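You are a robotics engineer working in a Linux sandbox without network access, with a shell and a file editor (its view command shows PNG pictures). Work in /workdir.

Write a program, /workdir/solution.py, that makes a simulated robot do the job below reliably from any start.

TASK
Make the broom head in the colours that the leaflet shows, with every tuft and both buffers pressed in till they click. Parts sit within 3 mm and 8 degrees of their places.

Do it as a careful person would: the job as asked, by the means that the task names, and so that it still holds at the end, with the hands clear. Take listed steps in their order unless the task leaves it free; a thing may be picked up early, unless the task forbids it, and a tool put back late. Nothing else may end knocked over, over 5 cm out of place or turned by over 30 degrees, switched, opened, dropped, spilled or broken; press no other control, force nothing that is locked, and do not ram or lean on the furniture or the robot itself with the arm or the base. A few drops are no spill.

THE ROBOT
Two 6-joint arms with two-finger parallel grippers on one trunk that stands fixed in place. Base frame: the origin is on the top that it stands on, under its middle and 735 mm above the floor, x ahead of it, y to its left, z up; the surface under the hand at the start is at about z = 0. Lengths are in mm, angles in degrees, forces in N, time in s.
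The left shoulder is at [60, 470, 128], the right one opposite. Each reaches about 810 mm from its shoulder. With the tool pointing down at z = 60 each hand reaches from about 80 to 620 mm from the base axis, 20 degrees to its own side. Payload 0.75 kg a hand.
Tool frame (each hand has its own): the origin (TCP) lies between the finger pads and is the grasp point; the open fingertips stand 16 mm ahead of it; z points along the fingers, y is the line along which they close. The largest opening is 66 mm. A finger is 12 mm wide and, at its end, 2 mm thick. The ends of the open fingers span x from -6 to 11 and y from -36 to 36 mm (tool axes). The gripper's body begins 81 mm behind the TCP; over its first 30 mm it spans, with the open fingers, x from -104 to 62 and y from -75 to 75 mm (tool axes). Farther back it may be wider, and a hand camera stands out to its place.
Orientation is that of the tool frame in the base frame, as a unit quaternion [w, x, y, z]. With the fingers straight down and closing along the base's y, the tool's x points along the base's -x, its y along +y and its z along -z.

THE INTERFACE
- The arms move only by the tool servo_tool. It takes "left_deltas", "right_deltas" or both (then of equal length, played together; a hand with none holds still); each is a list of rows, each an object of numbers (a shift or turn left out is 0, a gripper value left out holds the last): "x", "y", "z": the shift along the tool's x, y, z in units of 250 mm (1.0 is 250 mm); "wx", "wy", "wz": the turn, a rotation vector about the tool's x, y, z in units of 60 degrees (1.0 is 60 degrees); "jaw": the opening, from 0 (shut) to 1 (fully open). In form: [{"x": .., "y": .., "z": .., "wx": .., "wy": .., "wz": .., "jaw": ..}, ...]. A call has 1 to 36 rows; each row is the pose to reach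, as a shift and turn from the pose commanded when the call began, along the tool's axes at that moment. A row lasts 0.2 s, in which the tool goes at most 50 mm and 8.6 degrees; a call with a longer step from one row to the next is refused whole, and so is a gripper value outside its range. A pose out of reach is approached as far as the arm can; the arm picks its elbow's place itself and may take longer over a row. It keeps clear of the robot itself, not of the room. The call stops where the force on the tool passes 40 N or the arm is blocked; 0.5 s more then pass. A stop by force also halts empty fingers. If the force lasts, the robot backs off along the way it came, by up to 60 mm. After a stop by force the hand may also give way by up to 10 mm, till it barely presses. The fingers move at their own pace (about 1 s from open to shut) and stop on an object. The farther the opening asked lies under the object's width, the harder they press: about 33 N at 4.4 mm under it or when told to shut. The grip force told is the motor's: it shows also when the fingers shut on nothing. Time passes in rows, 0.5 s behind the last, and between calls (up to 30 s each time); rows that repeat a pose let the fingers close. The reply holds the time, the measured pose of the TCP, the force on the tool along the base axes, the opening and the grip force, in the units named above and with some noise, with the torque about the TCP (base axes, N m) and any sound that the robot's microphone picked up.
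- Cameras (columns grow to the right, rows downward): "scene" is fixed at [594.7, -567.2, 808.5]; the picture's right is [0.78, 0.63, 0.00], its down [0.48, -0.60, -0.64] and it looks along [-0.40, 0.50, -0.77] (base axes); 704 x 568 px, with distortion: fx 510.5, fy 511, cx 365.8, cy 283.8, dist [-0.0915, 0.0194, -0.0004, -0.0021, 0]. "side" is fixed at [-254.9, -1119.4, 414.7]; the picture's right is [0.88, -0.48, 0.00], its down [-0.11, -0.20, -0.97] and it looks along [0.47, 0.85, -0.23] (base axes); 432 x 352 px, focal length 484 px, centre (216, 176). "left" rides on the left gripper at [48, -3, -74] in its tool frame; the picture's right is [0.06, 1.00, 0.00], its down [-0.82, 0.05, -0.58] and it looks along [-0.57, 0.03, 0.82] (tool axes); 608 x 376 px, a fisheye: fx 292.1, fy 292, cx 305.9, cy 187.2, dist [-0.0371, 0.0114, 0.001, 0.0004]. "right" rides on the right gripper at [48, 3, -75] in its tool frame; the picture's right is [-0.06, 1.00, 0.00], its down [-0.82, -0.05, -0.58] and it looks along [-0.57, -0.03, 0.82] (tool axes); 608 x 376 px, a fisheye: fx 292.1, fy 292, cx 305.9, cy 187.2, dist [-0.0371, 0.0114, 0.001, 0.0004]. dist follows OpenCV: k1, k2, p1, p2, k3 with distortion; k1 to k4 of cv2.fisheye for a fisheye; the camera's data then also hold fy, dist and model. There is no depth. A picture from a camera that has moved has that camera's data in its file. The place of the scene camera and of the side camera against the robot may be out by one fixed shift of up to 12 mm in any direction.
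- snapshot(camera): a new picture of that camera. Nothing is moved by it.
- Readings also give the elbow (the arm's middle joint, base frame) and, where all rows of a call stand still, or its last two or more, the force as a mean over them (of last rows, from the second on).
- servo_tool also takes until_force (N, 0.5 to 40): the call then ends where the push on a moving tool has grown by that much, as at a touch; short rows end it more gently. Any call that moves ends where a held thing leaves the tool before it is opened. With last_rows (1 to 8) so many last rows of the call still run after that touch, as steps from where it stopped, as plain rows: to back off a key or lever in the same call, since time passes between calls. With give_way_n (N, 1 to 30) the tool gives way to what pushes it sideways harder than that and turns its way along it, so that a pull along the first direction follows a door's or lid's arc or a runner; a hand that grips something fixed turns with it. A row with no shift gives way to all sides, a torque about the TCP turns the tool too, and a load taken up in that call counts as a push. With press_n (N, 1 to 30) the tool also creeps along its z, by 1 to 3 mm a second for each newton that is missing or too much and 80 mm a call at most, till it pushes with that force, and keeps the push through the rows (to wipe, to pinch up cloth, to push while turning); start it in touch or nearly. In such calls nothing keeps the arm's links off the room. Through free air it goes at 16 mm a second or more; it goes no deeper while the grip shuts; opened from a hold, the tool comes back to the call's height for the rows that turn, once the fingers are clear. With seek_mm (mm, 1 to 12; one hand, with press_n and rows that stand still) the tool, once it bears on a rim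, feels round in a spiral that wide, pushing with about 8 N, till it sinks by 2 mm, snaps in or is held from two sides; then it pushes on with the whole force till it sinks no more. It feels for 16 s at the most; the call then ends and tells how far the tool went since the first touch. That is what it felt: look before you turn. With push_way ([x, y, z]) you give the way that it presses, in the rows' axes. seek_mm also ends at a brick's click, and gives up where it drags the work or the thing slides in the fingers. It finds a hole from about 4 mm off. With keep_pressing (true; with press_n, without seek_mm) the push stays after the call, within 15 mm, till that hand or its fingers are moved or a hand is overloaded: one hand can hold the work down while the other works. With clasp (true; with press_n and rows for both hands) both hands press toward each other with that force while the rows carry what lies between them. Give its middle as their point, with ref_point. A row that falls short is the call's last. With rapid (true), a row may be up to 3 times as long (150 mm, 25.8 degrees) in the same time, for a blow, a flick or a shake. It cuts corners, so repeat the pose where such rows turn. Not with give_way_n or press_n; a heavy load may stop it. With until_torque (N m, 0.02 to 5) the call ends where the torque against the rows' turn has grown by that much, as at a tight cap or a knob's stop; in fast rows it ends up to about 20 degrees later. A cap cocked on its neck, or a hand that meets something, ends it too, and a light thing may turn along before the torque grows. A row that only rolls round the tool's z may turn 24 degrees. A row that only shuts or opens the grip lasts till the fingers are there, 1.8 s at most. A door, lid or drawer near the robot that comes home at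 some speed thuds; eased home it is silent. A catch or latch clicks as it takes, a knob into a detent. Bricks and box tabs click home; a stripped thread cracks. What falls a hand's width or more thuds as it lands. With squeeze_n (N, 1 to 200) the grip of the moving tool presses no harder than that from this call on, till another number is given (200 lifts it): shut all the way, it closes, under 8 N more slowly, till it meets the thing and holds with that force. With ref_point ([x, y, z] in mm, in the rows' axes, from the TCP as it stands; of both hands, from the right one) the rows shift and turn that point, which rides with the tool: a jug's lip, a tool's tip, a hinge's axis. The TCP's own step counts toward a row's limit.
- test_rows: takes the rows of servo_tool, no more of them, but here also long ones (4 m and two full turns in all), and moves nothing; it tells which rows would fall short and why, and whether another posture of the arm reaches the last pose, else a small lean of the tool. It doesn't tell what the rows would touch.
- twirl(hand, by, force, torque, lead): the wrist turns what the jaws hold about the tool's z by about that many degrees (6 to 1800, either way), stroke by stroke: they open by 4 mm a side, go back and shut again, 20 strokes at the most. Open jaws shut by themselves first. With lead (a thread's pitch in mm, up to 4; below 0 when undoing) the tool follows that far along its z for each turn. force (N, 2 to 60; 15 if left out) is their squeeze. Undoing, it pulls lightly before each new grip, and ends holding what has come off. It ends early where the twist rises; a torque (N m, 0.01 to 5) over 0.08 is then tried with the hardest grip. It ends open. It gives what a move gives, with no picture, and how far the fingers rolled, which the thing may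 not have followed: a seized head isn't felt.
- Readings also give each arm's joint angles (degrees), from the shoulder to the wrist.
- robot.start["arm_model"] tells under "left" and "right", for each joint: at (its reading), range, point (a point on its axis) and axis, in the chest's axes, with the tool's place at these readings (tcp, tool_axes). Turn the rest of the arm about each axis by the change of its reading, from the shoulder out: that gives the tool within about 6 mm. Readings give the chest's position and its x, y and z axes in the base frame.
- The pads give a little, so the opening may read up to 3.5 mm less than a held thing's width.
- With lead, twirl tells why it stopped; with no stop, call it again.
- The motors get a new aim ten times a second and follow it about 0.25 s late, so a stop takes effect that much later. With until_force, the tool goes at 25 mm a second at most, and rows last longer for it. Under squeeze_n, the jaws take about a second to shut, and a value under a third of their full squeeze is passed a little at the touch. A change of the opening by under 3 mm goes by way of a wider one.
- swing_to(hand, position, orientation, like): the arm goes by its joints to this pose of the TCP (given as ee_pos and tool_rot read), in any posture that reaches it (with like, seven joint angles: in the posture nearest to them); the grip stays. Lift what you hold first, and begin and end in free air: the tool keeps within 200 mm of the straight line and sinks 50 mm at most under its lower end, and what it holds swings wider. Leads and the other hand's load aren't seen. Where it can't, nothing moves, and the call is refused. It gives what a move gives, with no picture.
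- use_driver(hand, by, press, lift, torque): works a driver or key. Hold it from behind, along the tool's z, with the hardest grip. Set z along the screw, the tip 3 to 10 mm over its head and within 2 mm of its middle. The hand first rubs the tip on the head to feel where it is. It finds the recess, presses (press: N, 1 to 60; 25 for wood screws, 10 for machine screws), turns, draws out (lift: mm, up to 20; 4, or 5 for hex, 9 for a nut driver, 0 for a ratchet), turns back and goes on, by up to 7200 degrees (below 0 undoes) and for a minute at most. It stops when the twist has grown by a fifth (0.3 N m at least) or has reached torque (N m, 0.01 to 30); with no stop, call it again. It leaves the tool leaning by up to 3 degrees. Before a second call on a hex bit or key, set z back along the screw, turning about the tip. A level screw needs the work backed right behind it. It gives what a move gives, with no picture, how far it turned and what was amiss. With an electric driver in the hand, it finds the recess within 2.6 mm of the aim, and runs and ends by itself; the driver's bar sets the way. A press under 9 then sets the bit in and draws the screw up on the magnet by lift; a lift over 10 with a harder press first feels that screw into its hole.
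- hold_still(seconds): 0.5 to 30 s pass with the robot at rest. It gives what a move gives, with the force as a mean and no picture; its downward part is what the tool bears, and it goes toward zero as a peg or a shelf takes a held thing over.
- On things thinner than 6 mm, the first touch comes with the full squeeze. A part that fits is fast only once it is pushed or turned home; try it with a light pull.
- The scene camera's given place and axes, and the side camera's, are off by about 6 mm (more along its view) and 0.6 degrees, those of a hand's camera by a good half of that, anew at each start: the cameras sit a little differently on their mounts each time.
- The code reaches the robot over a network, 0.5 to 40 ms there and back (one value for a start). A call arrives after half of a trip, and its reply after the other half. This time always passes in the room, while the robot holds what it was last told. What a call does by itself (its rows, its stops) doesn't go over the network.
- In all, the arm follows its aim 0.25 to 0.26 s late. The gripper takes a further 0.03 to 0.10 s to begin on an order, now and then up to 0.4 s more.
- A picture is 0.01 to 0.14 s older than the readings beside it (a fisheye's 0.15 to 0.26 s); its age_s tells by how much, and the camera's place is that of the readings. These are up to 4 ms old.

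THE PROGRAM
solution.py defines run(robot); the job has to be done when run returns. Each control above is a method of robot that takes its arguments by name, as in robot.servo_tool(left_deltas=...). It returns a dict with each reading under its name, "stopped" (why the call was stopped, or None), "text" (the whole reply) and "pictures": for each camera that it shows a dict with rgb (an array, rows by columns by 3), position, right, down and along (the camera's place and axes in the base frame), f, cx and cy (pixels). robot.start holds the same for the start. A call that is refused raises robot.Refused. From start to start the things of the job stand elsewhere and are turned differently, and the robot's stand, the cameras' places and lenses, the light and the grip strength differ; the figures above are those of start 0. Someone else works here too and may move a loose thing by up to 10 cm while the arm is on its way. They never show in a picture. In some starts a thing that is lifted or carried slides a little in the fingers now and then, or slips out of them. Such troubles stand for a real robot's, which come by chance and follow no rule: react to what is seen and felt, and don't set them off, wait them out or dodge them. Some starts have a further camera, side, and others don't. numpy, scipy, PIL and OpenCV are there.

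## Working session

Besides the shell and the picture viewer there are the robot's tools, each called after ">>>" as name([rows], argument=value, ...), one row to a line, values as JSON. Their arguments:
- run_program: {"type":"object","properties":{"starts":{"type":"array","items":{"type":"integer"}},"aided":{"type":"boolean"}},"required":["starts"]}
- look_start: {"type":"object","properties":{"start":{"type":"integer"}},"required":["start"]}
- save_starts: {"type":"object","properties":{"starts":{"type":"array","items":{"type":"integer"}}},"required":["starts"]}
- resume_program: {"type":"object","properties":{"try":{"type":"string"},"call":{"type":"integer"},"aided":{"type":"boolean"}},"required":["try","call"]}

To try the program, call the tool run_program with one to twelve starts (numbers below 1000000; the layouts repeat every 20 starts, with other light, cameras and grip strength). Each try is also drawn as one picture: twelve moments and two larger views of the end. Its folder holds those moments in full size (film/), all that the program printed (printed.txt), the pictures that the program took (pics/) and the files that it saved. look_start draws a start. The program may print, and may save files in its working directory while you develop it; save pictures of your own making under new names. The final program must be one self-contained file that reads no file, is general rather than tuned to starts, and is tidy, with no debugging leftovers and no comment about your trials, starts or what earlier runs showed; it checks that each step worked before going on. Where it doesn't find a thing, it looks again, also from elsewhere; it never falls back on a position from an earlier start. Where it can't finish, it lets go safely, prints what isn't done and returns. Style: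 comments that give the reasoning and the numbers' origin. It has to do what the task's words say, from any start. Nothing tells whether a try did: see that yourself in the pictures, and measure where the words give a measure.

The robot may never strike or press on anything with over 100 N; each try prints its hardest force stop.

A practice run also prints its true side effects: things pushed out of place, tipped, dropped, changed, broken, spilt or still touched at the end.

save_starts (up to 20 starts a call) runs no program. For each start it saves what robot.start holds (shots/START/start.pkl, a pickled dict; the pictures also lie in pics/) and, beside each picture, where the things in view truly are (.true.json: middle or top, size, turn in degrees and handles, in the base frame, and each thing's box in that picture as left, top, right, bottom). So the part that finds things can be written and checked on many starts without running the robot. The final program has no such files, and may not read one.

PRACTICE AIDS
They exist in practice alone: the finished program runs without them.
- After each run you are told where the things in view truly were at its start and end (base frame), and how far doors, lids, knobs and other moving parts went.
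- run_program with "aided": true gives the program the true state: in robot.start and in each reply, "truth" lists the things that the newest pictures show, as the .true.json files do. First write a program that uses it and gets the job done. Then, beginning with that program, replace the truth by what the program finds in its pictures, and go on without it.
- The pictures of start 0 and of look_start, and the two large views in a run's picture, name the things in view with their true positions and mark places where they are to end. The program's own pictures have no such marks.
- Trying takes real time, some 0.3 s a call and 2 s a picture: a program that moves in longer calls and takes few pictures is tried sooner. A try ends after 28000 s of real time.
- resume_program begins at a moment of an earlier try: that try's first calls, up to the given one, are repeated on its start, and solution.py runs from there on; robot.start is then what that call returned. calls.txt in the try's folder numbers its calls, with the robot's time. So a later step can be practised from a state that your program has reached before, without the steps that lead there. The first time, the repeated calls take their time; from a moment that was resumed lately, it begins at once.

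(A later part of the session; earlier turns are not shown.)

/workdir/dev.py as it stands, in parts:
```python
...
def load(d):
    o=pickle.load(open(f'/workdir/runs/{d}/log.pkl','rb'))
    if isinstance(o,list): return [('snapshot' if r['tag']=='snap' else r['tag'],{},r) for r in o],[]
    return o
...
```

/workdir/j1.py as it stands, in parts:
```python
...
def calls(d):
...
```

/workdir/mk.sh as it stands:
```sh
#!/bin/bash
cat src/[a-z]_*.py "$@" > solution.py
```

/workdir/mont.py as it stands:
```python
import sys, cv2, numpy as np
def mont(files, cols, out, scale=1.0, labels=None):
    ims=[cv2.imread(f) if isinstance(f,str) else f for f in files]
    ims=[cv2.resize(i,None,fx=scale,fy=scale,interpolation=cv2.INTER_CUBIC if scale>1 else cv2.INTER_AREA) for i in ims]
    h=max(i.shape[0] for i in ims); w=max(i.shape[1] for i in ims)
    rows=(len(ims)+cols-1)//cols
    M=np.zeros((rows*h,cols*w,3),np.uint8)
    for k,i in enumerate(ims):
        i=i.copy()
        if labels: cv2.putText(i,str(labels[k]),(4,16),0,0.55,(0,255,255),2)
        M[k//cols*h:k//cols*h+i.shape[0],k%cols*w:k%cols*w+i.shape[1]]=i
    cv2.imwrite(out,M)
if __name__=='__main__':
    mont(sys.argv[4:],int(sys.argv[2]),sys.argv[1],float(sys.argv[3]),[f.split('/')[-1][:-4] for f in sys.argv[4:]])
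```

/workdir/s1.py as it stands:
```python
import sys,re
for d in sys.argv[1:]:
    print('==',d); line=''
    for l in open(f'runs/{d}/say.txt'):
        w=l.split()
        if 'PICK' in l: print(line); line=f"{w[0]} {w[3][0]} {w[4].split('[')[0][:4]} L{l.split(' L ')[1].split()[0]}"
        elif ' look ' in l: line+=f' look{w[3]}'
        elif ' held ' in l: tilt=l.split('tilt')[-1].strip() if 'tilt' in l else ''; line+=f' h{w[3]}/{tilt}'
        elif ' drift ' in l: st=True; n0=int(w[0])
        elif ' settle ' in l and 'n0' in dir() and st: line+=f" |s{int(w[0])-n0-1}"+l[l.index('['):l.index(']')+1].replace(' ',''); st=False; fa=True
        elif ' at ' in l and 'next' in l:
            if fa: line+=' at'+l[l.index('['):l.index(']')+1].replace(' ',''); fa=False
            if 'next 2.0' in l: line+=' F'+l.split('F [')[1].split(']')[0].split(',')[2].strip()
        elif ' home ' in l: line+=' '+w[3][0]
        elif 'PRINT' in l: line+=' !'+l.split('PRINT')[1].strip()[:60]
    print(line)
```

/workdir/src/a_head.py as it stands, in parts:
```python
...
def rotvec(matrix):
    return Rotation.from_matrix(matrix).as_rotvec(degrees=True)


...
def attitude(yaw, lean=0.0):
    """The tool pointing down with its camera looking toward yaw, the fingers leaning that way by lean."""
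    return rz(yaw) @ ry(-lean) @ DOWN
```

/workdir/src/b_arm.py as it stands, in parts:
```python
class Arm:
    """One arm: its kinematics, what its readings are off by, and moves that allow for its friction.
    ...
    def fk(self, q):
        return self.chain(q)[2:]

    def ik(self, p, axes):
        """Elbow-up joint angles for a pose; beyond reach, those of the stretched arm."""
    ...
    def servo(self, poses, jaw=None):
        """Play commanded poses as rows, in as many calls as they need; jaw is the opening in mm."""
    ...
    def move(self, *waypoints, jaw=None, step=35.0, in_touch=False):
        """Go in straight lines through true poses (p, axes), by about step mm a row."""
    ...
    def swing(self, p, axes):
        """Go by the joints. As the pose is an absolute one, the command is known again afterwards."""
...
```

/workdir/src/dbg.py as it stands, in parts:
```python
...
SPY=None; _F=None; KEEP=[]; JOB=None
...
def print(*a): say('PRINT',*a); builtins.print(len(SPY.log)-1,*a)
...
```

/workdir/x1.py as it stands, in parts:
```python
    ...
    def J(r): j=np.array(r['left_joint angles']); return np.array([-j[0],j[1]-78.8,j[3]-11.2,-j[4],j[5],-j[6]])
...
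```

```bash
cd /workdir && cat > j4.py <<'E'
from dev import *
import j1
np.set_printoptions(precision=2,linewidth=220,floatmode='fixed',sign=' ')
L,K=load('011_start0')
class R: start=L[0][2]
a=Arm(R,'left')
def jac(a,q):
    p,ax=a.fk(q); J=[]
    for d in np.eye(6):
        p2,ax2=a.fk(q+.01*d); J.append(np.r_[(p2-p)/1000,np.radians(rotvec(ax2@ax.T))]/math.radians(.01))
    return np.array(J).T
C=j1.calls('011_start0')[1:]; c0=C[0]['c']; J=jac(a,c0)
cm=np.radians([c['c']-c0 for c in C]); Q=np.array([a.ik(np.array(L[c['i']][2]['left_ee_pos']),Rotation.from_quat(np.roll(L[c['i']][2]['left_tool_rot'],-1)).as_matrix())-c0 for c in C])
Qj=np.array([c['q']-c0 for c in C])
P=np.array([L[c['i']][2]['left_ee_pos'] for c in C])-a.fk(c0)[0]
# refine the joints with the position reading
Q=np.array([np.linalg.lstsq(np.r_[np.eye(6)/.03,np.radians(J[:3])*1000/.05],np.r_[q/.03,p/.05],rcond=None)[0] for q,p in zip(Qj,P)])
rng=np.random.default_rng(0); N=400000
w=np.exp(rng.uniform(np.log(.03),np.log(1.5),N)); lam=np.exp(rng.uniform(np.log(.003),np.log(.3),N)); tp=rng.uniform(.2,3,N)/1000; tr=np.radians(rng.uniform(.1,1.8,N))
W=np.ones((N,6)); W[:,3:]=w[:,None]; Jw=W[:,:,None]*J
G=np.linalg.solve(Jw.transpose(0,2,1)@Jw+lam[:,None,None]**2*np.eye(6),Jw.transpose(0,2,1))*W[:,None,:]@J
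G=G.astype(np.float32)
qc=np.zeros((N,6),np.float32)+np.radians([0,0,0,.1,-.3,-.3]).astype(np.float32); out=[]
for k in range(6,len(cm)):
    for it in range(4):
        e=(cm[k]-qc).astype(np.float32); x=e@J.T.astype(np.float32); go=(np.linalg.norm(x[:,:3],axis=1)>tp)|(np.linalg.norm(x[:,3:],axis=1)>tr)
        if k==6 and it==0: go[:]=True
        i=np.flatnonzero(go); qc[i]+=np.einsum('nij,nj->ni',G[i],e[i])
    out.append(np.degrees(qc[:,3:5]))
out=np.array(out); d=out-Q[6:,None,3:5]; d-=d.mean(0); r=np.sqrt((d**2).mean(0))
print('plain',(np.degrees(cm[6:,3:5])-Q[6:,3:5]).std(0))
for i in np.argsort(r.sum(1))[:12]: print(r[i],'w %.3f lam %.3f tp %.2f tr %.2f'%(w[i],lam[i],tp[i]*1000,np.degrees(tr[i])))
for k in range(len(cm)): print(k+3,np.degrees(cm[k]),Q[k],' pos err',(J[:3]@(np.radians(Q[k])-cm[k]))*1000)
E
python3 j4.py | head -70
```

```text
plain [ 0.11  0.18]
[ 0.09  0.17] w 0.358 lam 0.055 tp 0.99 tr 1.03
[ 0.09  0.17] w 0.503 lam 0.051 tp 0.98 tr 1.66
[ 0.09  0.17] w 0.745 lam 0.052 tp 0.98 tr 1.30
[ 0.09  0.17] w 0.836 lam 0.059 tp 0.98 tr 0.70
[ 0.09  0.17] w 0.533 lam 0.063 tp 0.98 tr 0.36
[ 0.09  0.17] w 1.175 lam 0.061 tp 0.98 tr 0.91
[ 0.09  0.17] w 0.222 lam 0.059 tp 0.67 tr 1.42
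[ 0.09  0.17] w 0.204 lam 0.061 tp 0.67 tr 0.53
[ 0.09  0.17] w 0.275 lam 0.057 tp 0.66 tr 1.13
[ 0.09  0.17] w 0.275 lam 0.059 tp 0.66 tr 1.67
[ 0.09  0.17] w 0.279 lam 0.059 tp 0.66 tr 0.38
[ 0.09  0.17] w 0.297 lam 0.061 tp 0.66 tr 1.32
3 [ 0.00  0.00  0.00  0.00  0.00  0.00] [-0.09  0.39  0.62  0.21 -0.23 -0.37]  pos err [-0.81  1.28 -7.11]
4 [ 0.00  0.00  0.00  0.00  0.00  0.00] [-0.09  0.41  0.61  0.21 -0.20 -0.37]  pos err [-0.80  1.36 -7.34]
5 [ 0.00  0.00  0.00  0.00  0.00  0.00] [-0.09  0.42  0.65  0.21 -0.25 -0.37]  pos err [-0.82  1.30 -7.54]
6 [ 0.00  0.00  0.00  0.00  0.00  0.00] [-0.08  0.44  0.65  0.21 -0.26 -0.37]  pos err [-0.73  1.31 -7.73]
7 [ 0.00  0.00  0.00  0.00  0.00  0.00] [-0.07  0.45  0.67  0.18 -0.25 -0.37]  pos err [-0.70  1.41 -7.93]
8 [ 0.00  0.00  0.00  0.00  0.10  0.00] [-0.08  0.41  0.74  0.18 -0.28 -0.37]  pos err [-0.70  1.26 -7.96]
9 [ 0.00  0.00 -0.00 -0.00  0.20  0.00] [-0.08  0.50  0.80  0.08  0.30 -0.07]  pos err [-1.94  2.68 -9.48]
10 [ 0.00  0.00 -0.00  0.00  0.30  0.00] [-0.05  0.51  0.80 -0.01  0.29 -0.07]  pos err [-1.78  2.29 -9.40]
11 [ 0.00  0.00 -0.00  0.00  0.40  0.00] [-0.06  0.53  0.79 -0.01  0.27 -0.07]  pos err [-1.62  1.91 -9.42]
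12 [ 0.00  0.00 -0.00  0.00  0.50  0.00] [-0.06  0.54  0.79 -0.01  0.17 -0.07]  pos err [-1.25  1.32 -9.34]
13 [ 0.00  0.00 -0.00 -0.00  0.60  0.00] [-0.06  0.54  0.80  0.19  0.28 -0.07]  pos err [-0.78  1.62 -9.47]
14 [ 0.00  0.00 -0.00 -0.00  0.70  0.00] [-0.07  0.54  0.81  0.19  0.29 -0.07]  pos err [-0.70  1.42 -9.49]
15 [ 0.00  0.00 -0.00 -0.00  0.60  0.00] [-0.07  0.54  0.82  0.19  0.29 -0.07]  pos err [-0.87  1.71 -9.66]
16 [ 0.00  0.00 -0.00  0.00  0.50  0.00] [-0.06  0.58  0.81  0.19  0.47 -0.07]  pos err [ -1.25   2.52 -10.13]
17 [ 0.00  0.00 -0.00  0.00  0.40  0.00] [-0.06  0.59  0.79  0.19  0.49 -0.07]  pos err [ -1.41   2.80 -10.23]
18 [ 0.00  0.00 -0.00  0.00  0.30  0.00] [-0.08  0.59  0.79  0.18  0.40 -0.07]  pos err [ -1.57   2.79 -10.21]
19 [ 0.00  0.00 -0.00 -0.00  0.20  0.00] [-0.07  0.60  0.78  0.18  0.38 -0.07]  pos err [ -1.65   3.00 -10.29]
20 [ 0.00  0.00 -0.00  0.00  0.10  0.00] [-0.08  0.63  0.73  0.18  0.41 -0.07]  pos err [ -1.81   3.17 -10.35]
21 [ 0.00  0.00 -0.00  0.00  0.00  0.00] [-0.05  0.62  0.74  0.09  0.41 -0.07]  pos err [ -2.08   3.46 -10.43]
22 [ 0.00  0.00 -0.00  0.00 -0.10  0.00] [-0.04  0.66  0.70  0.10 -0.23 -0.07]  pos err [ -0.97   1.78 -10.10]
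23 [ 0.00  0.00 -0.00  0.00 -0.20  0.00] [-0.04  0.67  0.70  0.10 -0.23 -0.07]  pos err [ -1.14   2.08 -10.28]
24 [ 0.00  0.00 -0.00 -0.00 -0.30  0.00] [-0.04  0.67  0.71  0.10 -0.23 -0.07]  pos err [ -1.31   2.38 -10.45]
25 [ 0.00  0.00 -0.00  0.00 -0.20  0.00] [-0.04  0.67  0.70  0.10 -0.23 -0.07]  pos err [ -1.14   2.08 -10.28]
26 [ 0.00  0.00 -0.00  0.00 -0.10  0.00] [-0.04  0.67  0.72  0.10 -0.32 -0.07]  pos err [ -0.87   1.58 -10.30]
27 [ 0.00  0.00 -0.00  0.00  0.00  0.00] [-0.04  0.68  0.73  0.10 -0.32 -0.07]  pos err [ -0.70   1.29 -10.32]
28 [ 0.00  0.00 -0.00  0.00  0.10  0.00] [-0.06  0.65  0.74 -0.01  0.00 -0.07]  pos err [ -1.52   1.77 -10.25]
29 [ 0.00  0.00 -0.00  0.10  0.10  0.00] [-0.06  0.67  0.70 -0.01  0.07 -0.07]  pos err [ -1.92   1.65 -10.20]
30 [ 0.00  0.00 -0.00  0.20  0.10  0.00] [-0.04  0.69  0.69  0.19  0.05 -0.07]  pos err [ -1.42   1.80 -10.36]
31 [ 0.00  0.00 -0.00  0.30  0.10  0.00] [-0.05  0.67  0.73  0.19 -0.01 -0.07]  pos err [ -1.69   1.62 -10.32]
32 [ 0.00  0.00 -0.00  0.40  0.10  0.00] [-0.05  0.68  0.71  0.19  0.01 -0.07]  pos err [ -1.97   1.44 -10.31]
33 [ 0.00  0.00 -0.00  0.50  0.10  0.00] [-0.04  0.70  0.71  0.20  0.01 -0.07]  pos err [ -2.16   1.29 -10.37]
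34 [ 0.00  0.00 -0.00  0.60  0.10  0.00] [-0.04  0.71  0.67  0.49 -0.03 -0.07]  pos err [ -1.46   1.36 -10.32]
35 [ 0.00  0.00 -0.00  0.70  0.10  0.00] [-0.04  0.72  0.68  0.49 -0.03 -0.07]  pos err [ -1.75   1.21 -10.38]
36 [ 0.00  0.00 -0.00  0.60  0.10  0.00] [-0.03  0.72  0.67  0.50 -0.04 -0.07]  pos err [ -1.37   1.36 -10.42]
37 [ 0.00  0.00 -0.00  0.50  0.10  0.00] [-0.03  0.74  0.68  0.50 -0.14 -0.07]  pos err [ -0.88   1.22 -10.56]
38 [ 0.00  0.00 -0.00  0.40  0.10  0.00] [-0.03  0.74  0.69  0.50 -0.13 -0.07]  pos err [ -0.69   1.47 -10.69]
39 [ 0.00  0.00 -0.00  0.30  0.10  0.00] [-0.02  0.74  0.70  0.50 -0.12 -0.07]  pos err [ -0.30   1.72 -10.83]
40 [ 0.00  0.00 -0.00  0.20  0.10  0.00] [-0.05  0.72  0.74  0.39  0.32 -0.07]  pos err [ -1.39   3.05 -11.18]
41 [ 0.00  0.00 -0.00  0.10  0.10  0.00] [-0.05  0.71  0.73  0.39  0.31 -0.07]  pos err [ -1.10   3.11 -11.12]
42 [ 0.00  0.00 -0.00  0.00  0.10  0.00] [-0.06  0.72  0.72  0.39  0.30 -0.07]  pos err [ -0.82   3.17 -11.16]
43 [ 0.00  0.00 -0.00 -0.10  0.10  0.00] [-0.03  0.73  0.71  0.30  0.29 -0.07]  pos err [ -0.54   3.23 -11.19]
44 [ 0.00  0.00 -0.00 -0.20  0.10  0.00] [-0.06  0.73  0.71 -0.21  0.09 -0.07]  pos err [ -1.64   1.89 -10.83]
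45 [ 0.00  0.00 -0.00 -0.30  0.10  0.00] [-0.06  0.74  0.71 -0.21  0.09 -0.07]  pos err [ -1.35   2.05 -10.97]
46 [ 0.00  0.00 -0.00 -0.20  0.10  0.00] [-0.06  0.74  0.71 -0.21  0.09 -0.07]  pos err [ -1.64   1.89 -10.93]
47 [ 0.00  0.00 -0.00 -0.10  0.10  0.00] [-0.06  0.74  0.71 -0.21  0.09 -0.07]  pos err [ -1.93   1.74 -10.89]
48 [ 0.00  0.00 -0.00  0.00  0.10  0.00] [-0.06  0.75  0.69  0.09  0.06 -0.07]  pos err [ -1.23   1.90 -10.95]
49 [ 0.00  0.00 -0.00  0.10  0.10  0.00] [-0.06  0.77  0.65  0.09  0.10 -0.07]  pos err [ -1.51   1.72 -10.90]
50 [ 0.10  0.00  0.00  0.10  0.10  0.00] [-0.06  0.77  0.65  0.09  0.10 -0.07]  pos err [ -2.33   1.33 -10.90]
51 [ 0.20  0.00  0.00  0.10  0.10  0.00] [-0.05  0.79  0.62  0.09  0.12 -0.07]  pos err [ -3.04   0.93 -10.92]
52 [ 0.30  0.00  0.00  0.10  0.10  0.00] [-0.04  0.80  0.62  0.10  0.11 -0.07]  pos err [ -3.77   0.55 -11.02]
53 [ 0.40  0.00  0.00  0.10  0.10  0.00] [ 0.08  0.79  0.62  0.10  0.12 -0.07]  pos err [ -3.60   0.66 -10.92]
54 [ 0.50  0.00  0.00  0.10  0.10  0.00] [ 0.15  0.78  0.61  0.09  0.11  0.13]  pos err [ -3.81   0.48 -10.73]
55 [ 0.60  0.00  0.00  0.10  0.10  0.00] [ 0.36  0.81  0.63 -0.01  0.01  0.13]  pos err [ -3.13   0.49 -11.02]
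56 [ 0.70  0.00  0.00  0.10  0.10  0.00] [ 0.53  0.78  0.67 -0.02 -0.02  0.13]  pos err [ -2.56   0.83 -10.93]
57 [ 0.60  0.00  0.00  0.10  0.10  0.00] [ 0.53  0.77  0.86 -0.02 -0.13  0.13]  pos err [ -1.94   1.53 -11.93]
58 [ 0.50  0.00 -0.00  0.10  0.10  0.00] [ 0.53  0.78  0.87 -0.02 -0.12  0.13]  pos err [ -1.12   2.00 -12.03]
59 [ 0.40  0.00  0.00  0.10  0.10  0.00] [ 0.52  0.79  0.90  0.28  0.00  0.13]  pos err [  0.22   3.28 -12.53]
```

```bash
cd /workdir && python3 s1.py 010_start0 010_start9 010_start14 | cut -c1-330
```

```text
== 010_start0

123 l crea L14 look0.7 h0.89/2 h0.9/2 |s6[0.39,0.7,-0.85] at[0.2,-4.5,11.7] F21.9 F h0.93/8 |s5[-0.2,0.41,-0.47] at[0.5,-0.6,2.9] F25.9 F h0.98/4 |s6[-1.5,-0.4,-2.1] at[-2.1,0.4,2.9] F8.5 T
178 l crea L14 look0.88 h1.01/2 h1.13/4 |s6[0.2,0.3,1.5] at[0.4,-0.3,4.7] F4.3 T
204 l crea L14 look0.9 h0.89/1 h0.92/0 |s6[-0.3,3.6,-0.4] at[0.7,-0.7,5.0] F8.5 T
229 l crea L14 look0.92 h0.89/2 h0.97/2 |s1[0.3,-0.4,-1.0] at[0.4,-0.5,8.3] F5.9 T
249 r crea L14 look0.94 h1.19/1 h1.17/1 |s2[0.3,-0.0,-1.2] at[-0.55,0.02,0.81] F8.8 T
270 l crea L14 look0.9 h0.89/1 h0.98/2 |s3[-0.26,-0.18,0.29] at[-0.2,-0.2,2.0] F7.9 T
294 r gold L14 look0.97 h0.96/1 h0.94/1 |s1[0.15,0.3,-0.37] at[1.1,0.1,2.3] F7.9 T
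315 r gold L14 look1.0 h1.06/1 h1.05/1 |s6[0.28,-0.4,0.28] at[0.8,0.1,2.5] F8.6 T
341 r gold L14 look1.02 h0.99/2 h1.01/2 |s6[2.2,-1.0,1.1] at[-0.2,0.4,2.2] F4.3 T
365 r gold L14 look0.98 h1.04/1 h1.07/1 |s4[0.1,-0.26,-0.06] at[0.2,-0.3,1.3] F2.7 T
388 r dark L14 look0.77 h0.85/3 h0.84/1 |s6[0.16,0.11,0.48] at[-0.8,0.9,2.8] F7.2 T
413 r dark L14 look0.9 h0.98/2 h0.87/1 |s6[0.21,-0.17,-0.53] at[0.8,-0.1,3.2] F4.7 T
439 l dark L14 look0.87 h0.94/2 h0.97/3 |s6[-0.04,0.37,-0.3] at[0.9,0.2,3.2] F8.1 T
464 l dark L14 look0.97 h0.94/0 h0.95/3 |s6[0.77,-0.34,-0.18] at[0.1,-1.4,5.4] F9.2 T
490 l buff L8 look0.94 h0.92/0 |s6[-0.7,0.7,-1.2] at[0.4,-1.7,11.1] F6.8 T
512 r buff L8 look1.01 !Trying again: the buffer part is not properly in the hand.
566 r buff L8 look1.02 h1.0/1 |s1[0.45,-0.17,0.17] at[-0.2,1.2,1.3] F9.3 T !16 placed
== 010_start9

123 l crea L14 look0.55 h0.69/0 h0.77/0 |s4[0.12,-0.23,0.14] at[0.1,-2.1,9.4] F28.8 F h0.65/9 |s6[-0.73,0.7,-0.3] at[0.1,-1.9,2.6] F11.5 T
164 l crea L14 look0.99 h0.91/1 h1.05/3 |s4[0.33,-0.24,0.18] at[1.1,-1.1,5.7] F3.2 T
186 l crea L14 look0.99 h0.8/1 h0.71/1 |s1[-0.15,0.43,-0.96] at[0.2,-0.2,3.8] F3.4 T
205 r crea L14 look0.81 h0.81/2 h0.93/5 |s1[-0.16,-0.0,0.17] at[-0.9,0.1,3.4] F9.6 T
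225 l crea L14 look0.99 h0.78/1 h0.76/1 |s1[-0.24,-0.08,-0.91] at[0.4,-0.9,2.4] F9.1 T
248 r crea L14 look0.83 h1.07/1 h1.12/1 |s1[-0.46,-0.09,-0.33] at[-0.3,0.4,1.4] F6.1 T
268 r gold L14 look0.98 h0.96/2 h1.0/1 |s2[-0.0,-0.4,-1.1] at[-0.8,2.4,3.7] F4.3 T
292 r gold L14 look1.02 h1.07/1 h1.09/1 |s6[0.1,-1.1,-2.3] at[-0.26,0.33,0.33] F7.3 T
317 r gold L14 look0.98 h1.02/1 h1.06/1 |s6[-1.3,-1.0,-1.2] at[0.1,-0.3,2.8] F1.7 T
341 l gold L14 look0.66 h0.77/3 h0.89/2 |s1[0.14,-0.05,-0.13] at[-0.1,-0.4,1.8] F8.9 T
364 r dark L14 look0.84 h0.95/1 h0.94/2 |s1[-0.09,0.24,0.04] at[0.0,-0.1,1.3] F7.8 T
387 r dark L14 look0.89 h1.0/1 h0.9/1 |s6[0.06,-0.64,-0.2] at[0.5,-0.4,2.4] F8.5 T
411 l dark L14 look1.0 h0.92/0 h0.94/1 |s6[-0.5,1.2,0.5] at[0.9,-1.5,2.6] F5.3 T
437 l dark L14 look0.87 h0.93/0 h0.91/1 |s6[-0.24,0.57,0.42] at[0.1,-0.5,1.8] F7.6 T
462 l buff L18 look0.98 h0.93/1 |s4[-0.04,-0.49,0.29] at[-0.4,-1.2,2.6] F2.4 T
484 r buff L8 look1.08 h1.0/1 |s4[0.2,-0.34,-0.01] at[0.1,0.7,4.0] F8.6 T !16 placed
== 010_start14

123 l crea L14 look0.96 h1.03/2 h0.93/1 |s6[-0.8,-0.6,-1.2] at[0.2,-0.1,2.7] F7.1 T
149 l crea L14 look0.9 h1.06/1 h1.03/2 |s2[-0.06,0.4,0.12] at[1.0,-0.71,0.9] F4.2 T
169 r crea L14 look0.8 h0.86/1 h0.87/1 |s5[-0.19,-0.32,-0.12] at[-0.1,0.7,5.6] F9.5 T
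195 l crea L14 look1.02 h0.69/1 h0.95/4 |s6[0.64,-0.14,0.04] at[0.9,-0.8,3.0] F8.1 T
222 l crea L14 look0.64 h1.05/0 h1.11/2 |s6[-0.24,0.84,-0.22] at[0.8,-0.4,4.4] F6.4 T
248 l crea L14 look0.81 h0.94/1 h0.9/1 |s6[2.2,0.5,1.2] at[-1.3,-3.3,3.9] F10.1 T
273 r gold L14 look1.09 h1.0/0 h1.0/1 |s6[1.3,-1.6,-0.6] at[0.8,0.3,3.4] F7.4 T
299 r gold L14 look0.92 h0.97/1 h0.98/1 |s6[-0.49,-0.11,-0.32] at[2.6,2.7,5.8] F10.1 T
324 l gold L14 look1.06 h0.98/1 h0.97/0 |s1[0.08,-0.25,-0.07] at[0.5,-0.3,1.8] F3.3 T
345 l gold L14 look0.91 h0.92/1 h0.91/1 |s2[0.01,-0.24,0.6] at[0.6,-0.3,2.3] F3.2 T
366 r dark L14 look0.99 h0.94/1 h0.96/1 |s4[0.14,-0.42,0.38] at[2.8,4.5,12.6] F14.8 F h0.94/2 |s6[-0.49,-0.01,-0.05] at[0.4,0.2,5.3] F5.6 T
403 r dark L14 look0.77 h1.02/1 h1.02/1 |s6[-0.7,-1.4,-1.6] at[0.7,5.2,7.5] F8.6 T
429 l dark L14 look0.9 h0.96/1 h0.98/2 |s1[0.23,0.28,0.3] at[-0.4,-0.6,2.4] F10.4 T
450 l dark L14 look1.01 h0.97/1 h0.99/2 |s6[-0.75,0.34,-0.04] at[-0.4,-0.7,2.6] F4.9 T
475 l buff L8 look0.96 h0.98/1 |s5[-0.03,0.17,0.0] at[2.0,-0.9,10.8] F9.8 F h0.99/7 |s6[0.15,-0.21,0.51] at[0.4,-1.7,3.1] F9.2 T
517 l buff L18 look1.08 h1.0/0 |s5[-0.08,0.19,0.28] T
537 r buff L18 look1.05 h0.98/1 |s4[-0.35,-0.23,-0.3] at[0.3,-0.3,10.0] F18.6 F h0.96/13 |s6[10.5,-4.0,1.5] at[10.5,-3.1,19.1] !Trying again: the right arm was stopped: stopped in row 2 (r h1.03/2 |s5[-0.25,0.2,0.07] T
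627 r buff L8 look1.04 hservo_tool/ hTrying/
679 r buff L8 look1.05 h0.99/1 |s6[1.3,0.6,2.1] !Trying again: the right arm was stopped: stopped in row 8 (r h1.03/2 |s2[0.14,-0.38,0.42] T
750 r buff L8 look1.06 h0.99/0 |s6[0.6,0.7,1.5] at[1.4,3.1,16.8] F34.3 F h0.99/0 |s6[1.4,0.6,1.0] at[1.7,1.3,17.9] F31.5 F h0.95/1 |s6[0.8,0.7,1.5] !Trying again: the right arm was stopped: stopped in row 8 (r !Stopped: no room for the hand with the buffer part. !15 placed
```

```bash
cd /workdir && cat > x2.py <<'E'

def run(robot):
    a=Arm(robot,'left'); ax=attitude(-90,14); a.swing(np.array([280,0,190.]),ax); a.move((np.array([280,0,150.]),ax))
    def J(r): j=np.array(r['left_joint angles']); return np.array([-j[0],j[1]-78.8,j[3]-11.2,-j[4],j[5],-j[6]])
    f=open('probe.txt','w'); np.set_printoptions(precision=2,linewidth=220,floatmode='fixed',sign=' ',suppress=True)
    p0,ax=a.command
    def rep(tag):
        r=SPY.log[-1][2]; c=a.ik(*a.command)
        builtins.print(tag,'lag',c-J(r),'p',np.array(r['left_ee_pos'])-a.command[0],'t',r['time_s'],file=f,flush=True)
    def go(tag,*d): a.servo([(p0+np.array(x,float),ax) for x in d]); rep(tag)
    for k in range(14): go('zero',[0,0,0],[0,0,0])
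    for k in range(14): go('tiny',[0,0,-.001*k],[0,0,-.001*k])
    for k in range(5):
        go('up  ',[8,4,20],[8,4,20]); go('same',[0,0,8],[0,0,0],[0,0,0])
    for k in range(8):
        go('var ',[8,4,20],[8,4,20],[0+.25*k,0,8],[0+.25*k,0,0],[0+.25*k,0,0])
    for k in range(8):
        go('vary',[8,4,20],[8,4,20],[0,.25*k,8],[0,.25*k,0],[0,.25*k,0])
    for k in range(8):
        go('slow',[8,4,20],[8,4,20],*[[0,.25*k,z] for z in range(14,-1,-2)],[0,.25*k,0])
    for k in range(8):
        go('fast',[8,4,30],[8,4,30],[0,.25*k,30],[0,.25*k,0],[0,.25*k,0])
    for k in range(8):
        a.swing(p0+[8,4,20],ax); a.swing(p0+[0,.25*k,0],ax); rep('swng')
    go('top ',[0,0,30],[0,0,30])
    for z in range(28,-1,-2): go('step',[0,0,z])
E
./mk.sh x2.py src/dbg.py
```

```text
(no output)
```

>>> run_program(starts=[0])

```text
start 0: the program ran to its end; ended at 121 s after 104 calls; force stops 0; side effects: none; picture: runs/012_start0/film.png
truly, at the start (base frame, mm): cream tuft middle [442.0, 222.0, 52.0], turned -105.0 degrees; cream tuft middle [431.0, 50.0, 52.0], turned -146.0 degrees; cream tuft middle [492.0, -181.0, 52.0], turned 169.0 degrees; cream tuft middle [389.0, 356.0, 52.0], turned -37.0 degrees; cream tuft middle [277.0, 340.0, 52.0], turned -142.0 degrees; cream tuft middle [489.0, 203.0, 52.0], turned -110.0 degrees; golden tuft middle [475.0, -134.0, 52.0], turned 113.0 degrees; golden tuft middle [426.0, -136.0, 52.0], turned 140.0 degrees; golden tuft middle [291.0, -349.0, 52.0], turned -60.0 degrees; golden tuft middle [508.0, -299.0, 52.0], turned -86.0 degrees; dark brown tuft middle [419.0, 3.0, 52.0], turned 23.0 degrees; dark brown tuft middle [422.0, -411.0, 52.0], turned 90.0 degrees; dark brown tuft middle [336.0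, -424.0, 52.0], turned -122.0 degrees; dark brown tuft middle [322.0, 185.0, 52.0], turned -77.0 degrees; rubber buffer middle [288.0, 245.0, 20.0], turned -88.0 degrees; rubber buffer middle [316.0, -281.0, 20.0], turned 147.0 degrees
truly, at the end (base frame, mm): cream tuft middle [442.0, 222.0, 52.0], turned -105.0 degrees; cream tuft middle [431.0, 50.0, 52.0], turned -146.0 degrees; cream tuft middle [492.0, -181.0, 52.0], turned 169.0 degrees; cream tuft middle [389.0, 356.0, 52.0], turned -37.0 degrees; cream tuft middle [277.0, 340.0, 52.0], turned -142.0 degrees; cream tuft middle [489.0, 203.0, 52.0], turned -110.0 degrees; golden tuft middle [475.0, -134.0, 52.0], turned 113.0 degrees; golden tuft middle [426.0, -136.0, 52.0], turned 140.0 degrees; golden tuft middle [291.0, -349.0, 52.0], turned -60.0 degrees; golden tuft middle [508.0, -299.0, 52.0], turned -86.0 degrees; dark brown tuft middle [419.0, 3.0, 52.0], turned 23.0 degrees; dark brown tuft middle [422.0, -411.0, 52.0], turned 90.0 degrees; dark brown tuft middle [336.0, -424.0, 52.0], turned -122.0 degrees; dark brown tuft middle [322.0, 185.0, 52.0], turned -77.0 degrees; rubber buffer middle [288.0, 245.0, 20.0], turned -88.0 degrees; rubber buffer middle [316.0, -281.0, 20.0], turned 147.0 degrees
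```

```bash
cd /workdir && cat runs/012_start0/probe.txt
```

```text
zero lag [-0.34 -1.89 -0.06  0.09 -0.29  0.09] p [  2.96   1.36 -17.40] t 3.6
zero lag [-0.34 -1.79 -0.16  0.09 -0.29  0.09] p [  2.96   1.46 -17.30] t 4.5
zero lag [-0.34 -1.79 -0.16  0.09 -0.29  0.09] p [  2.86   1.46 -17.30] t 5.5
zero lag [-0.34 -1.79 -0.16  0.09 -0.29  0.09] p [  2.86   1.46 -17.20] t 6.4
zero lag [-0.34 -1.79 -0.16  0.09 -0.19  0.09] p [  2.76   1.56 -17.20] t 7.3
zero lag [-0.34 -1.79 -0.16  0.09 -0.19  0.09] p [  2.76   1.56 -17.10] t 8.2
zero lag [-0.34 -1.79 -0.16  0.09 -0.19  0.09] p [  2.66   1.56 -17.00] t 9.1
zero lag [-0.34 -1.69 -0.16  0.09 -0.19  0.09] p [  2.66   1.56 -17.00] t 10.0
zero lag [-0.34 -1.69 -0.16  0.09 -0.19  0.09] p [  2.56   1.56 -16.90] t 10.9
zero lag [-0.34 -1.69 -0.26  0.09 -0.19  0.09] p [  2.56   1.66 -16.80] t 11.8
zero lag [-0.34 -1.69 -0.26  0.09 -0.19  0.09] p [  2.46   1.66 -17.00] t 12.8
zero lag [-0.34 -1.69 -0.26  0.09 -0.19  0.09] p [  2.46   1.66 -16.90] t 13.7
zero lag [-0.34 -1.69 -0.26  0.09 -0.19  0.09] p [  2.46   1.66 -16.80] t 14.6
zero lag [-0.34 -1.69 -0.26  0.09 -0.19  0.09] p [  2.36   1.66 -16.80] t 15.5
tiny lag [-0.34 -1.69 -0.26  0.09 -0.19  0.09] p [  2.36   1.66 -16.70] t 16.4
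tiny lag [-0.34 -1.59 -0.26  0.09 -0.19  0.09] p [  2.26   1.66 -16.60] t 17.3
tiny lag [-0.34 -1.59 -0.26  0.09 -0.19  0.09] p [  2.26   1.66 -16.60] t 18.2
tiny lag [-0.34 -1.59 -0.26  0.09 -0.19  0.09] p [  2.26   1.66 -16.50] t 19.1
tiny lag [-0.34 -1.59 -0.26  0.09 -0.19  0.09] p [  2.16   1.76 -16.20] t 20.1
tiny lag [-0.34 -1.59 -0.26  0.09 -0.19  0.09] p [  2.16   1.76 -16.20] t 21.0
tiny lag [-0.34 -1.59 -0.26  0.09 -0.19 -0.01] p [  2.16   1.76 -16.10] t 21.9
tiny lag [-0.34 -1.59 -0.26  0.09 -0.19 -0.01] p [  2.16   1.76 -16.00] t 22.8
tiny lag [-0.34 -1.59 -0.26  0.09 -0.19 -0.01] p [  2.06   1.76 -15.99] t 23.7
tiny lag [-0.34 -1.59 -0.26  0.09 -0.19 -0.01] p [  2.06   1.76 -15.89] t 24.6
tiny lag [-0.34 -1.59 -0.26  0.09 -0.19 -0.01] p [  2.06   1.86 -15.79] t 25.5
tiny lag [-0.34 -1.49 -0.26  0.09 -0.19 -0.01] p [  2.06   1.86 -15.79] t 26.4
tiny lag [-0.34 -1.49 -0.36  0.09 -0.19 -0.01] p [  1.96   1.86 -15.69] t 27.4
tiny lag [-0.34 -1.49 -0.36  0.09 -0.19 -0.01] p [  1.96   1.86 -15.69] t 28.3
up   lag [-0.05 -1.67 -1.20  0.06  0.23  0.15] p [ -0.84   1.46 -22.20] t 29.2
same lag [-0.44 -1.49 -0.36  0.19 -0.09 -0.41] p [  2.56   1.96 -15.70] t 30.3
up   lag [ 0.05 -1.67 -1.10  0.06  0.03  0.25] p [ -1.64   1.46 -21.30] t 31.2
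same lag [-0.34 -1.49 -0.16  0.19 -0.19 -0.31] p [  1.86   1.36 -14.50] t 32.3
up   lag [ 0.15 -1.57 -1.30  0.06  0.23  0.35] p [ -2.34   1.36 -22.20] t 33.2
same lag [-0.34 -1.39 -0.26  0.19 -0.19 -0.31] p [  2.16   1.56 -14.20] t 34.4
up   lag [ 0.15 -1.57 -1.40  0.06  0.13  0.25] p [ -2.64   1.96 -22.90] t 35.3
same lag [-0.34 -1.39 -0.46  0.19 -0.09 -0.21] p [  1.36   2.36 -15.60] t 36.4
up   lag [ 0.15 -1.57 -1.20  0.06  0.03  0.35] p [ -2.44   1.46 -20.80] t 37.3
same lag [-0.24 -1.39 -0.06  0.19 -0.19 -0.21] p [  1.76   0.86 -13.20] t 38.4
var  lag [-0.34 -1.29 -0.36  0.19 -0.19 -0.21] p [  1.66   2.16 -14.60] t 39.9
var  lag [-0.21 -1.26 -0.60  0.19 -0.08 -0.18] p [  1.11   1.96 -15.00] t 41.5
var  lag [-0.19 -1.24 -0.64  0.18  0.04 -0.06] p [  0.36   1.76 -15.20] t 43.0
var  lag [-0.36 -1.22 -0.58  0.18 -0.04 -0.03] p [  2.11   2.26 -14.20] t 44.5
var  lag [-0.33 -1.19 -0.51  0.17 -0.02 -0.10] p [  1.76   2.26 -13.50] t 46.0
var  lag [-0.41 -1.07 -0.45  0.16 -0.11 -0.18] p [  1.91   2.26 -13.20] t 47.5
var  lag [-0.28 -1.04 -0.29  0.16 -0.19 -0.15] p [  1.56   1.66 -11.50] t 49.0
var  lag [-0.45 -1.02 -0.23  0.15 -0.27 -0.12] p [  2.51   2.76 -11.40] t 50.5
vary lag [-0.24 -1.19 -0.26  0.19 -0.29 -0.21] p [  1.56   1.66 -12.70] t 52.0
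vary lag [-0.33 -1.24 -0.18  0.19 -0.32 -0.19] p [  1.76   1.61 -12.60] t 53.6
vary lag [-0.41 -1.28  0.09  0.18 -0.34 -0.17] p [  2.86   1.06 -11.00] t 55.1
vary lag [-0.40 -1.33 -0.03  0.18 -0.27 -0.15] p [  2.76   1.61 -12.40] t 56.6
vary lag [-0.28 -1.28 -0.46  0.18 -0.09 -0.14] p [  1.46   1.86 -14.60] t 58.1
vary lag [-0.27 -1.33 -0.29  0.17 -0.22 -0.12] p [  1.66   1.61 -13.70] t 59.6
vary lag [-0.36 -1.37 -0.21  0.17 -0.24 -0.10] p [  1.86   1.56 -13.80] t 61.1
vary lag [-0.34 -1.42  0.06  0.16 -0.47 -0.08] p [  2.46   1.61 -12.70] t 62.7
slow lag [-0.34 -0.99 -0.46  0.19 -0.19 -0.11] p [  1.76   2.46 -12.20] t 65.4
slow lag [-0.33 -1.04 -0.38  0.09 -0.12  0.01] p [  1.56   2.21 -12.40] t 68.1
slow lag [-0.21 -1.08 -0.31  0.08 -0.24  0.13] p [  1.06   1.66 -11.80] t 70.8
slow lag [-0.30 -1.13 -0.03  0.08 -0.37  0.05] p [  2.06   1.71 -10.80] t 73.5
slow lag [-0.18 -1.18 -0.16  0.08 -0.29  0.16] p [  1.06   1.46 -11.80] t 76.2
slow lag [-0.27 -1.13  0.21  0.07 -0.52  0.08] p [ 1.66  0.71 -9.60] t 79.0
slow lag [-0.26 -1.17  0.09  0.07 -0.54  0.10] p [  1.26   1.36 -10.80] t 81.7
slow lag [-0.34 -1.22 -0.04  0.06 -0.37  0.12] p [  2.06   1.61 -11.50] t 84.4
fast lag [-0.34 -0.89 -0.06  0.09 -0.39  0.09] p [ 1.96  1.36 -8.30] t 85.9
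fast lag [-0.13 -0.94  0.02  0.09 -0.32  0.31] p [ 0.46  0.31 -8.70] t 87.4
fast lag [-0.21 -0.98 -0.21 -0.12 -0.14  0.33] p [  1.86   1.36 -10.20] t 88.9
fast lag [-0.10 -1.03 -0.13 -0.22 -0.07  0.15] p [  1.46   0.61 -10.10] t 90.5
fast lag [-0.18 -1.08 -0.06 -0.22 -0.39  0.16] p [  1.76   1.76 -10.60] t 92.0
fast lag [-0.17 -1.13  0.11 -0.23 -0.42  0.18] p [ 2.46  1.41 -9.70] t 93.5
fast lag [-0.16 -1.17  0.09 -0.23 -0.54  0.20] p [  1.56   1.26 -10.30] t 95.0
fast lag [-0.04 -1.12 -0.24 -0.24 -0.37  0.32] p [  0.66   1.51 -12.10] t 96.5
swng lag [-0.13 -1.83 -0.11 -0.12 -0.29 -0.08] p [  1.69   0.66 -17.02] t 98.1
swng lag [-0.22 -1.68 -0.14 -0.13 -0.31 -0.16] p [  2.49   1.01 -16.12] t 99.7
swng lag [-0.21 -1.63 -0.06 -0.13 -0.24 -0.14] p [  2.69   1.06 -15.91] t 101.2
swng lag [-0.19 -1.68 -0.19 -0.14 -0.26 -0.12] p [  1.99   1.21 -16.51] t 102.8
swng lag [-0.18 -1.72 -0.11 -0.14 -0.39 -0.11] p [  1.89   0.86 -16.00] t 104.4
swng lag [-0.16 -1.67 -0.04 -0.15 -0.41 -0.09] p [  2.09   0.81 -15.80] t 106.0
swng lag [-0.15 -1.72 -0.06 -0.15 -0.34 -0.17] p [  2.29   0.86 -16.29] t 107.6
swng lag [-0.24 -1.76  0.11 -0.15 -0.46 -0.15] p [  2.48   0.61 -15.68] t 109.2
top  lag [-0.04 -0.13 -1.42 -0.12  0.17 -0.50] p [-0.74  3.36 -9.80] t 110.1
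step lag [-0.04 -0.43 -1.03 -0.13 -0.12 -0.45] p [ -0.54   2.96 -10.10] t 110.8
step lag [-0.04 -0.43 -0.55 -0.04 -0.10 -0.41] p [ 0.16  1.46 -7.80] t 111.5
step lag [-0.04 -0.43 -0.47 -0.05 -0.07 -0.36] p [ 0.26  1.26 -7.20] t 112.2
step lag [-0.04 -0.43 -0.29 -0.06 -0.15 -0.31] p [ 0.76  0.96 -5.90] t 112.9
step lag [-0.04 -0.42 -0.12 -0.07 -0.23 -0.27] p [ 0.56  0.76 -5.10] t 113.6
step lag [-0.04 -0.41 -0.06 -0.08 -0.30 -0.22] p [ 0.26  0.56 -4.90] t 114.3
step lag [-0.04 -0.50  0.00 -0.10 -0.37 -0.18] p [ 0.46  0.56 -4.40] t 115.1
step lag [-0.04 -0.48 -0.04 -0.11 -0.24 -0.13] p [ 0.86  0.56 -4.30] t 115.8
step lag [-0.04 -0.46 -0.29 -0.12 -0.11 -0.08] p [ 0.26  0.96 -6.20] t 116.5
step lag [-0.04 -0.44 -0.24 -0.04 -0.18 -0.04] p [ 0.56  0.96 -5.70] t 117.2
step lag [-0.04 -0.41 -0.50 -0.05 -0.04  0.01] p [ 0.16  1.46 -7.10] t 117.9
step lag [-0.04 -0.39 -0.36 -0.06 -0.11  0.05] p [ 0.16  1.36 -6.50] t 118.6
step lag [-0.04 -0.36 -0.42 -0.08 -0.07  0.10] p [-0.04  1.46 -6.30] t 119.3
step lag [-0.04 -0.32 -0.29 -0.09 -0.13  0.15] p [ 0.36  1.06 -5.40] t 120.0
step lag [-0.04 -0.39 -0.16 -0.11 -0.19  0.19] p [ 0.56  1.06 -4.70] t 120.8
```

```bash
cd /workdir; for r in 010_start0 010_start9 010_start14; do echo == $r; grep -E "buffer" runs/$r/say.txt | grep -E "held|look|PUT" | cut -c1-210; done; grep -E " held " runs/010_start14/say.txt | sed 's/.*truth-//' | tr '\n' ' '
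```

```text
== 010_start0
493 679s   look 0.94 buffer[289.7, 246.6, 12.0] truth-[-1.7, -1.7, 0.0] tilt 0
496 684s  PUT buffer[261.6, 129.4, 22.0]
499 687s   held 0.92 buffer[4.2, 0.4, 20.8][-0.13, 0.0, -0.99] gap 34.6 q [-57.0, -73.0, 89.0, -6.0, 67.0, 34.0] truth-[-1.4, -0.8, 1.3] tilt 0
516 710s   look 1.01 buffer[319.8, -279.6, 12.0] truth-[-3.9, -1.4, 0.0] tilt 0
569 777s   look 1.02 buffer[251.2, -288.8, 12.0] truth-[-4.2, -1.2, 0.0] tilt 0
572 781s  PUT buffer[263.0, -196.6, 22.0]
575 786s   held 1.0 buffer[5.1, 0.2, 21.0][-0.13, 0.02, -0.99] gap 34.3 q [51.0, -83.0, 102.0, 4.0, 67.0, -38.0] truth-[-3.5, -2.7, 2.6] tilt 1
== 010_start9
465 653s   look 0.98 buffer[431.4, 16.2, 12.0] truth-[-2.4, 2.8, 0.0] tilt 0
470 660s  PUT buffer[213.2, 176.5, 22.0]
473 668s   held 0.93 buffer[5.8, 0.4, 22.6][-0.31, -0.01, -0.95] gap 34.0 q [-55.0, -89.0, 109.0, -14.0, 61.0, 57.0] truth-[-4.0, 3.6, 1.6] tilt 1
488 693s   look 1.08 buffer[344.4, 12.8, 12.0] truth-[-2.4, 3.2, 0.0] tilt 0
492 699s  PUT buffer[211.1, -149.5, 22.0]
495 703s   held 1.0 buffer[4.1, 0.9, 22.7][-0.12, 0.01, -0.99] gap 34.7 q [63.0, -82.0, 99.0, 5.0, 65.0, -27.0] truth-[-2.9, 1.4, 0.7] tilt 1
== 010_start14
478 663s   look 0.96 buffer[327.8, 140.8, 12.0] truth-[2.2, 1.2, 0.0] tilt 0
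485 672s  PUT buffer[257.0, 227.0, 22.0]
488 678s   held 0.98 buffer[4.5, 0.2, 20.0][-0.14, -0.0, -0.99] gap 34.4 q [-49.0, -88.0, 106.0, -2.0, 66.0, 46.0] truth-[2.7, 2.9, 1.2] tilt 1
503 694s   held 0.99 buffer[4.1, 0.3, 17.6][-0.04, 0.01, -1.0] gap 33.5 q [-49.0, -88.0, 106.0, -2.0, 66.0, 46.0] truth-[3.2, 2.7, 1.1] tilt 7
520 718s   look 1.08 buffer[428.4, 85.1, 12.0] truth-[1.6, 1.9, 0.0] tilt 0
525 724s  PUT buffer[406.7, -6.2, 12.0]
528 728s   held 1.0 buffer[5.2, 0.6, 19.7][-0.3, -0.02, -0.95] gap 34.7 q [-53.0, -39.0, 39.0, -4.0, 74.0, 26.0] truth-[2.1, 3.9, 1.0] tilt 0
541 750s   look 1.05 buffer[406.1, -3.5, 12.0] truth-[2.9, 0.5, 0.0] tilt 0
545 756s  PUT buffer[256.6, -99.0, 22.0]
548 761s   held 0.98 buffer[6.4, -0.8, 20.8][-0.3, 0.01, -0.95] gap 34.4 q [56.0, -72.0, 89.0, 14.0, 60.0, -54.0] truth-[4.1, -1.5, 2.9] tilt 1
562 776s   held 0.96 buffer[4.7, -0.7, 17.4][-0.09, 0.01, -1.0] gap 33.2 q [56.0, -71.0, 89.0, 14.0, 62.0, -54.0] truth-[4.1, -0.5, 2.4] tilt 13
573 791s  PUT buffer[461.4, -276.2, 12.0]
576 797s   held 1.03 buffer[3.2, -0.7, 16.3][-0.04, 0.01, -1.0] gap 33.2 q [26.0, -62.0, 75.0, 0.0, 72.0, -4.0] truth-[2.8, 0.8, -0.6] tilt 2
630 866s   look 1.04 buffer[461.0, -277.6, 12.0] truth-[2.0, 1.6, 0.0] tilt 0
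633 871s  PUT buffer[256.6, -99.0, 22.0]
682 935s   look 1.05 buffer[458.6, -282.9, 12.0] truth-[2.3, 0.9, 0.0] tilt 0
686 940s  PUT buffer[256.6, -99.0, 22.0]
689 948s   held 0.99 buffer[5.0, -0.5, 19.3][-0.1, -0.02, -1.0] gap 33.8 q [61.0, -69.0, 83.0, 3.0, 67.0, -29.0] truth-[3.3, 0.3, 2.0] tilt 1
699 960s  PUT buffer[461.4, -276.2, 12.0]
702 966s   held 1.03 buffer[4.0, -0.5, 19.5][-0.08, -0.0, -1.0] gap 33.5 q [27.0, -62.0, 76.0, -2.0, 71.0, -2.0] truth-[2.7, 1.0, 0.3] tilt 2
753 1031s   look 1.06 buffer[461.4, -277.9, 12.0] truth-[2.6, 0.9, 0.0] tilt 0
756 1036s  PUT buffer[256.6, -99.0, 22.0]
759 1044s   held 0.99 buffer[5.6, -0.7, 20.2][-0.11, 0.0, -0.99] gap 34.1 q [61.0, -69.0, 84.0, 3.0, 67.0, -30.0] truth-[3.8, -0.5, 2.4] tilt 0
772 1058s   held 0.99 buffer[6.2, -0.9, 17.8][-0.1, -0.01, -0.99] gap 33.5 q [62.0, -67.0, 83.0, 2.0, 67.0, -29.0] truth-[3.1, -0.4, 2.6] tilt 0
785 1072s   held 0.95 buffer[6.0, -1.1, 15.7][-0.09, -0.01, -1.0] gap 33.5 q [62.0, -68.0, 84.0, 1.0, 68.0, -28.0] truth-[3.4, -0.9, 2.2] tilt 1
795 1085s  PUT buffer[216.4, -276.0, 12.0]
[3.6, 1.2, 0.6] tilt 2 [3.2, 4.4, 1.3] tilt 1 [2.0, 1.7, 1.0] tilt 1 [2.1, 1.3, 1.1] tilt 2 [4.5, 0.4, -0.7] tilt 1 [4.6, 1.2, -0.9] tilt 1 [0.3, 2.4, 2.8] tilt 1 [1.0, 0.6, 2.6] tilt 4 [3.4, -0.5, -0.6] tilt 0 [2.8, 0.2, -1.1] tilt 2 [3.0, 1.3, 0.5] tilt 1 [2.2, 0.8, 0.5] tilt 1 [4.3, -0.3, 1.8] tilt 0 [3.3, 0.4, 2.0] tilt 1 [3.9, 0.2, 2.6] tilt 1 [3.6, 1.2, 1.2] tilt 1 [3.3, 1.8, 1.9] tilt 1 [2.0, 1.8, 0.3] tilt 0 [2.6, 0.6, 1.0] tilt 1 [2.4, 1.2, 0.7] tilt 1 [4.3, 0.5, 1.1] tilt 1 [3.9, 0.8, 1.5] tilt 1 [3.9, -0.3, 1.9] tilt 2 [4.2, 0.9, 1.0] tilt 1 [4.2, -0.1, 1.6] tilt 1 [2.4, 1.2, 0.5] tilt 1 [2.7, 0.6, -0.5] tilt 2 [3.0, 0.5, -0.3] tilt 1 [2.2, -0.2, -1.0] tilt 2 [2.7, 2.9, 1.2] tilt 1 [3.2, 2.7, 1.1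] tilt 7 [2.1, 3.9, 1.0] tilt 0 [4.1, -1.5, 2.9] tilt 1 [4.1, -0.5, 2.4] tilt 13 [2.8, 0.8, -0.6] tilt 2 634 873s    reply servo_tool {'stopped': 'stopped in row 11 (right hand): the held thing left the tool; the commanded pose is now the measured one', 'heard': 'thud', 'stopped in row 11 (right hand)': 'the held thing left the tool; the commanded pose is now the measured one'} 634 873s PRINT Trying again: the right arm was stopped: stopped in row 11 (right hand): the held thing left the tool; the commanded pose is now the measured one. [3.3, 0.3, 2.0] tilt 1 [2.7, 1.0, 0.3] tilt 2 [3.8, -0.5, 2.4] tilt 0 [3.1, -0.4, 2.6] tilt 0 [3.4, -0.9, 2.2] tilt 1 
```

```bash
cd /workdir && cat h1.py mont.py
```

```text
from dev import *
import time
L,K=load('005_start0'); C=K[0][2]
err=[np.r_[e,np.zeros(17-len(e))] for e in C['err']]
arms,V=views(L,err); st=Plate(STOCK_HOLES,C['plates'][0]); B=Bench(st,list(arms.values()))
def draw(v,p,im,k=1):
    a=unit(np.cross(p.axis,[1,0,.1])); b=np.cross(p.axis,a)
    for h,r in (((0,PEG_R),(PEG_LENGTH,FERRULE_R),(FERRULE_TO,FERRULE_R),(HEAD_TO,HEAD_R)) if p.is_tuft else ((0,BUFFER_R),(16,BUFFER_R),(16,BORE_R))):
        for u in v.project(p.at(h)+ring(20)@np.array([a,b,p.axis])*r): cv2.circle(im,tuple(((u+.5)*k-.5).round().astype(int).tolist()),1,(0,255,0),-1)
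if __name__=='__main__':
  ims=[]
  for i,kind in ((59,'golden'),(68,'golden'),(107,'cream'),(119,'cream'),(156,'dark'),(168,'dark'),(207,'cream'),(219,'cream')):
    v=B.interpret(V[i]); p,ax=v.tool; a=np.array([-np.sin(np.radians(12)),0,-np.cos(np.radians(12))])
    best=None
    for kind in KINDS[:3]:
        part=Part(kind,p+ax@([2.5,0,0]-70*a),ax@a); t=time.time(); q=fit_held(v,part)
        print(i,kind,round(q,2),(part.foot-p)@ax,part.axis@ax,round(time.time()-t,2))
        if best is None or q>best[0]: best=q,part
    im=cv2.resize(bgr(255*(v.rgb/220)**.7),None,fx=2,fy=2,interpolation=cv2.INTER_CUBIC); draw(v,best[1],im,2); ims.append(im[100:600,430:800])
  mont(ims,4,'v/a.png')
import sys, cv2, numpy as np
def mont(files, cols, out, scale=1.0, labels=None):
    ims=[cv2.imread(f) if isinstance(f,str) else f for f in files]
    ims=[cv2.resize(i,None,fx=scale,fy=scale,interpolation=cv2.INTER_CUBIC if scale>1 else cv2.INTER_AREA) for i in ims]
    h=max(i.shape[0] for i in ims); w=max(i.shape[1] for i in ims)
    rows=(len(ims)+cols-1)//cols
    M=np.zeros((rows*h,cols*w,3),np.uint8)
    for k,i in enumerate(ims):
        i=i.copy()
        if labels: cv2.putText(i,str(labels[k]),(4,16),0,0.55,(0,255,255),2)
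        M[k//cols*h:k//cols*h+i.shape[0],k%cols*w:k%cols*w+i.shape[1]]=i
    cv2.imwrite(out,M)
if __name__=='__main__':
    mont(sys.argv[4:],int(sys.argv[2]),sys.argv[1],float(sys.argv[3]),[f.split('/')[-1][:-4] for f in sys.argv[4:]])
```

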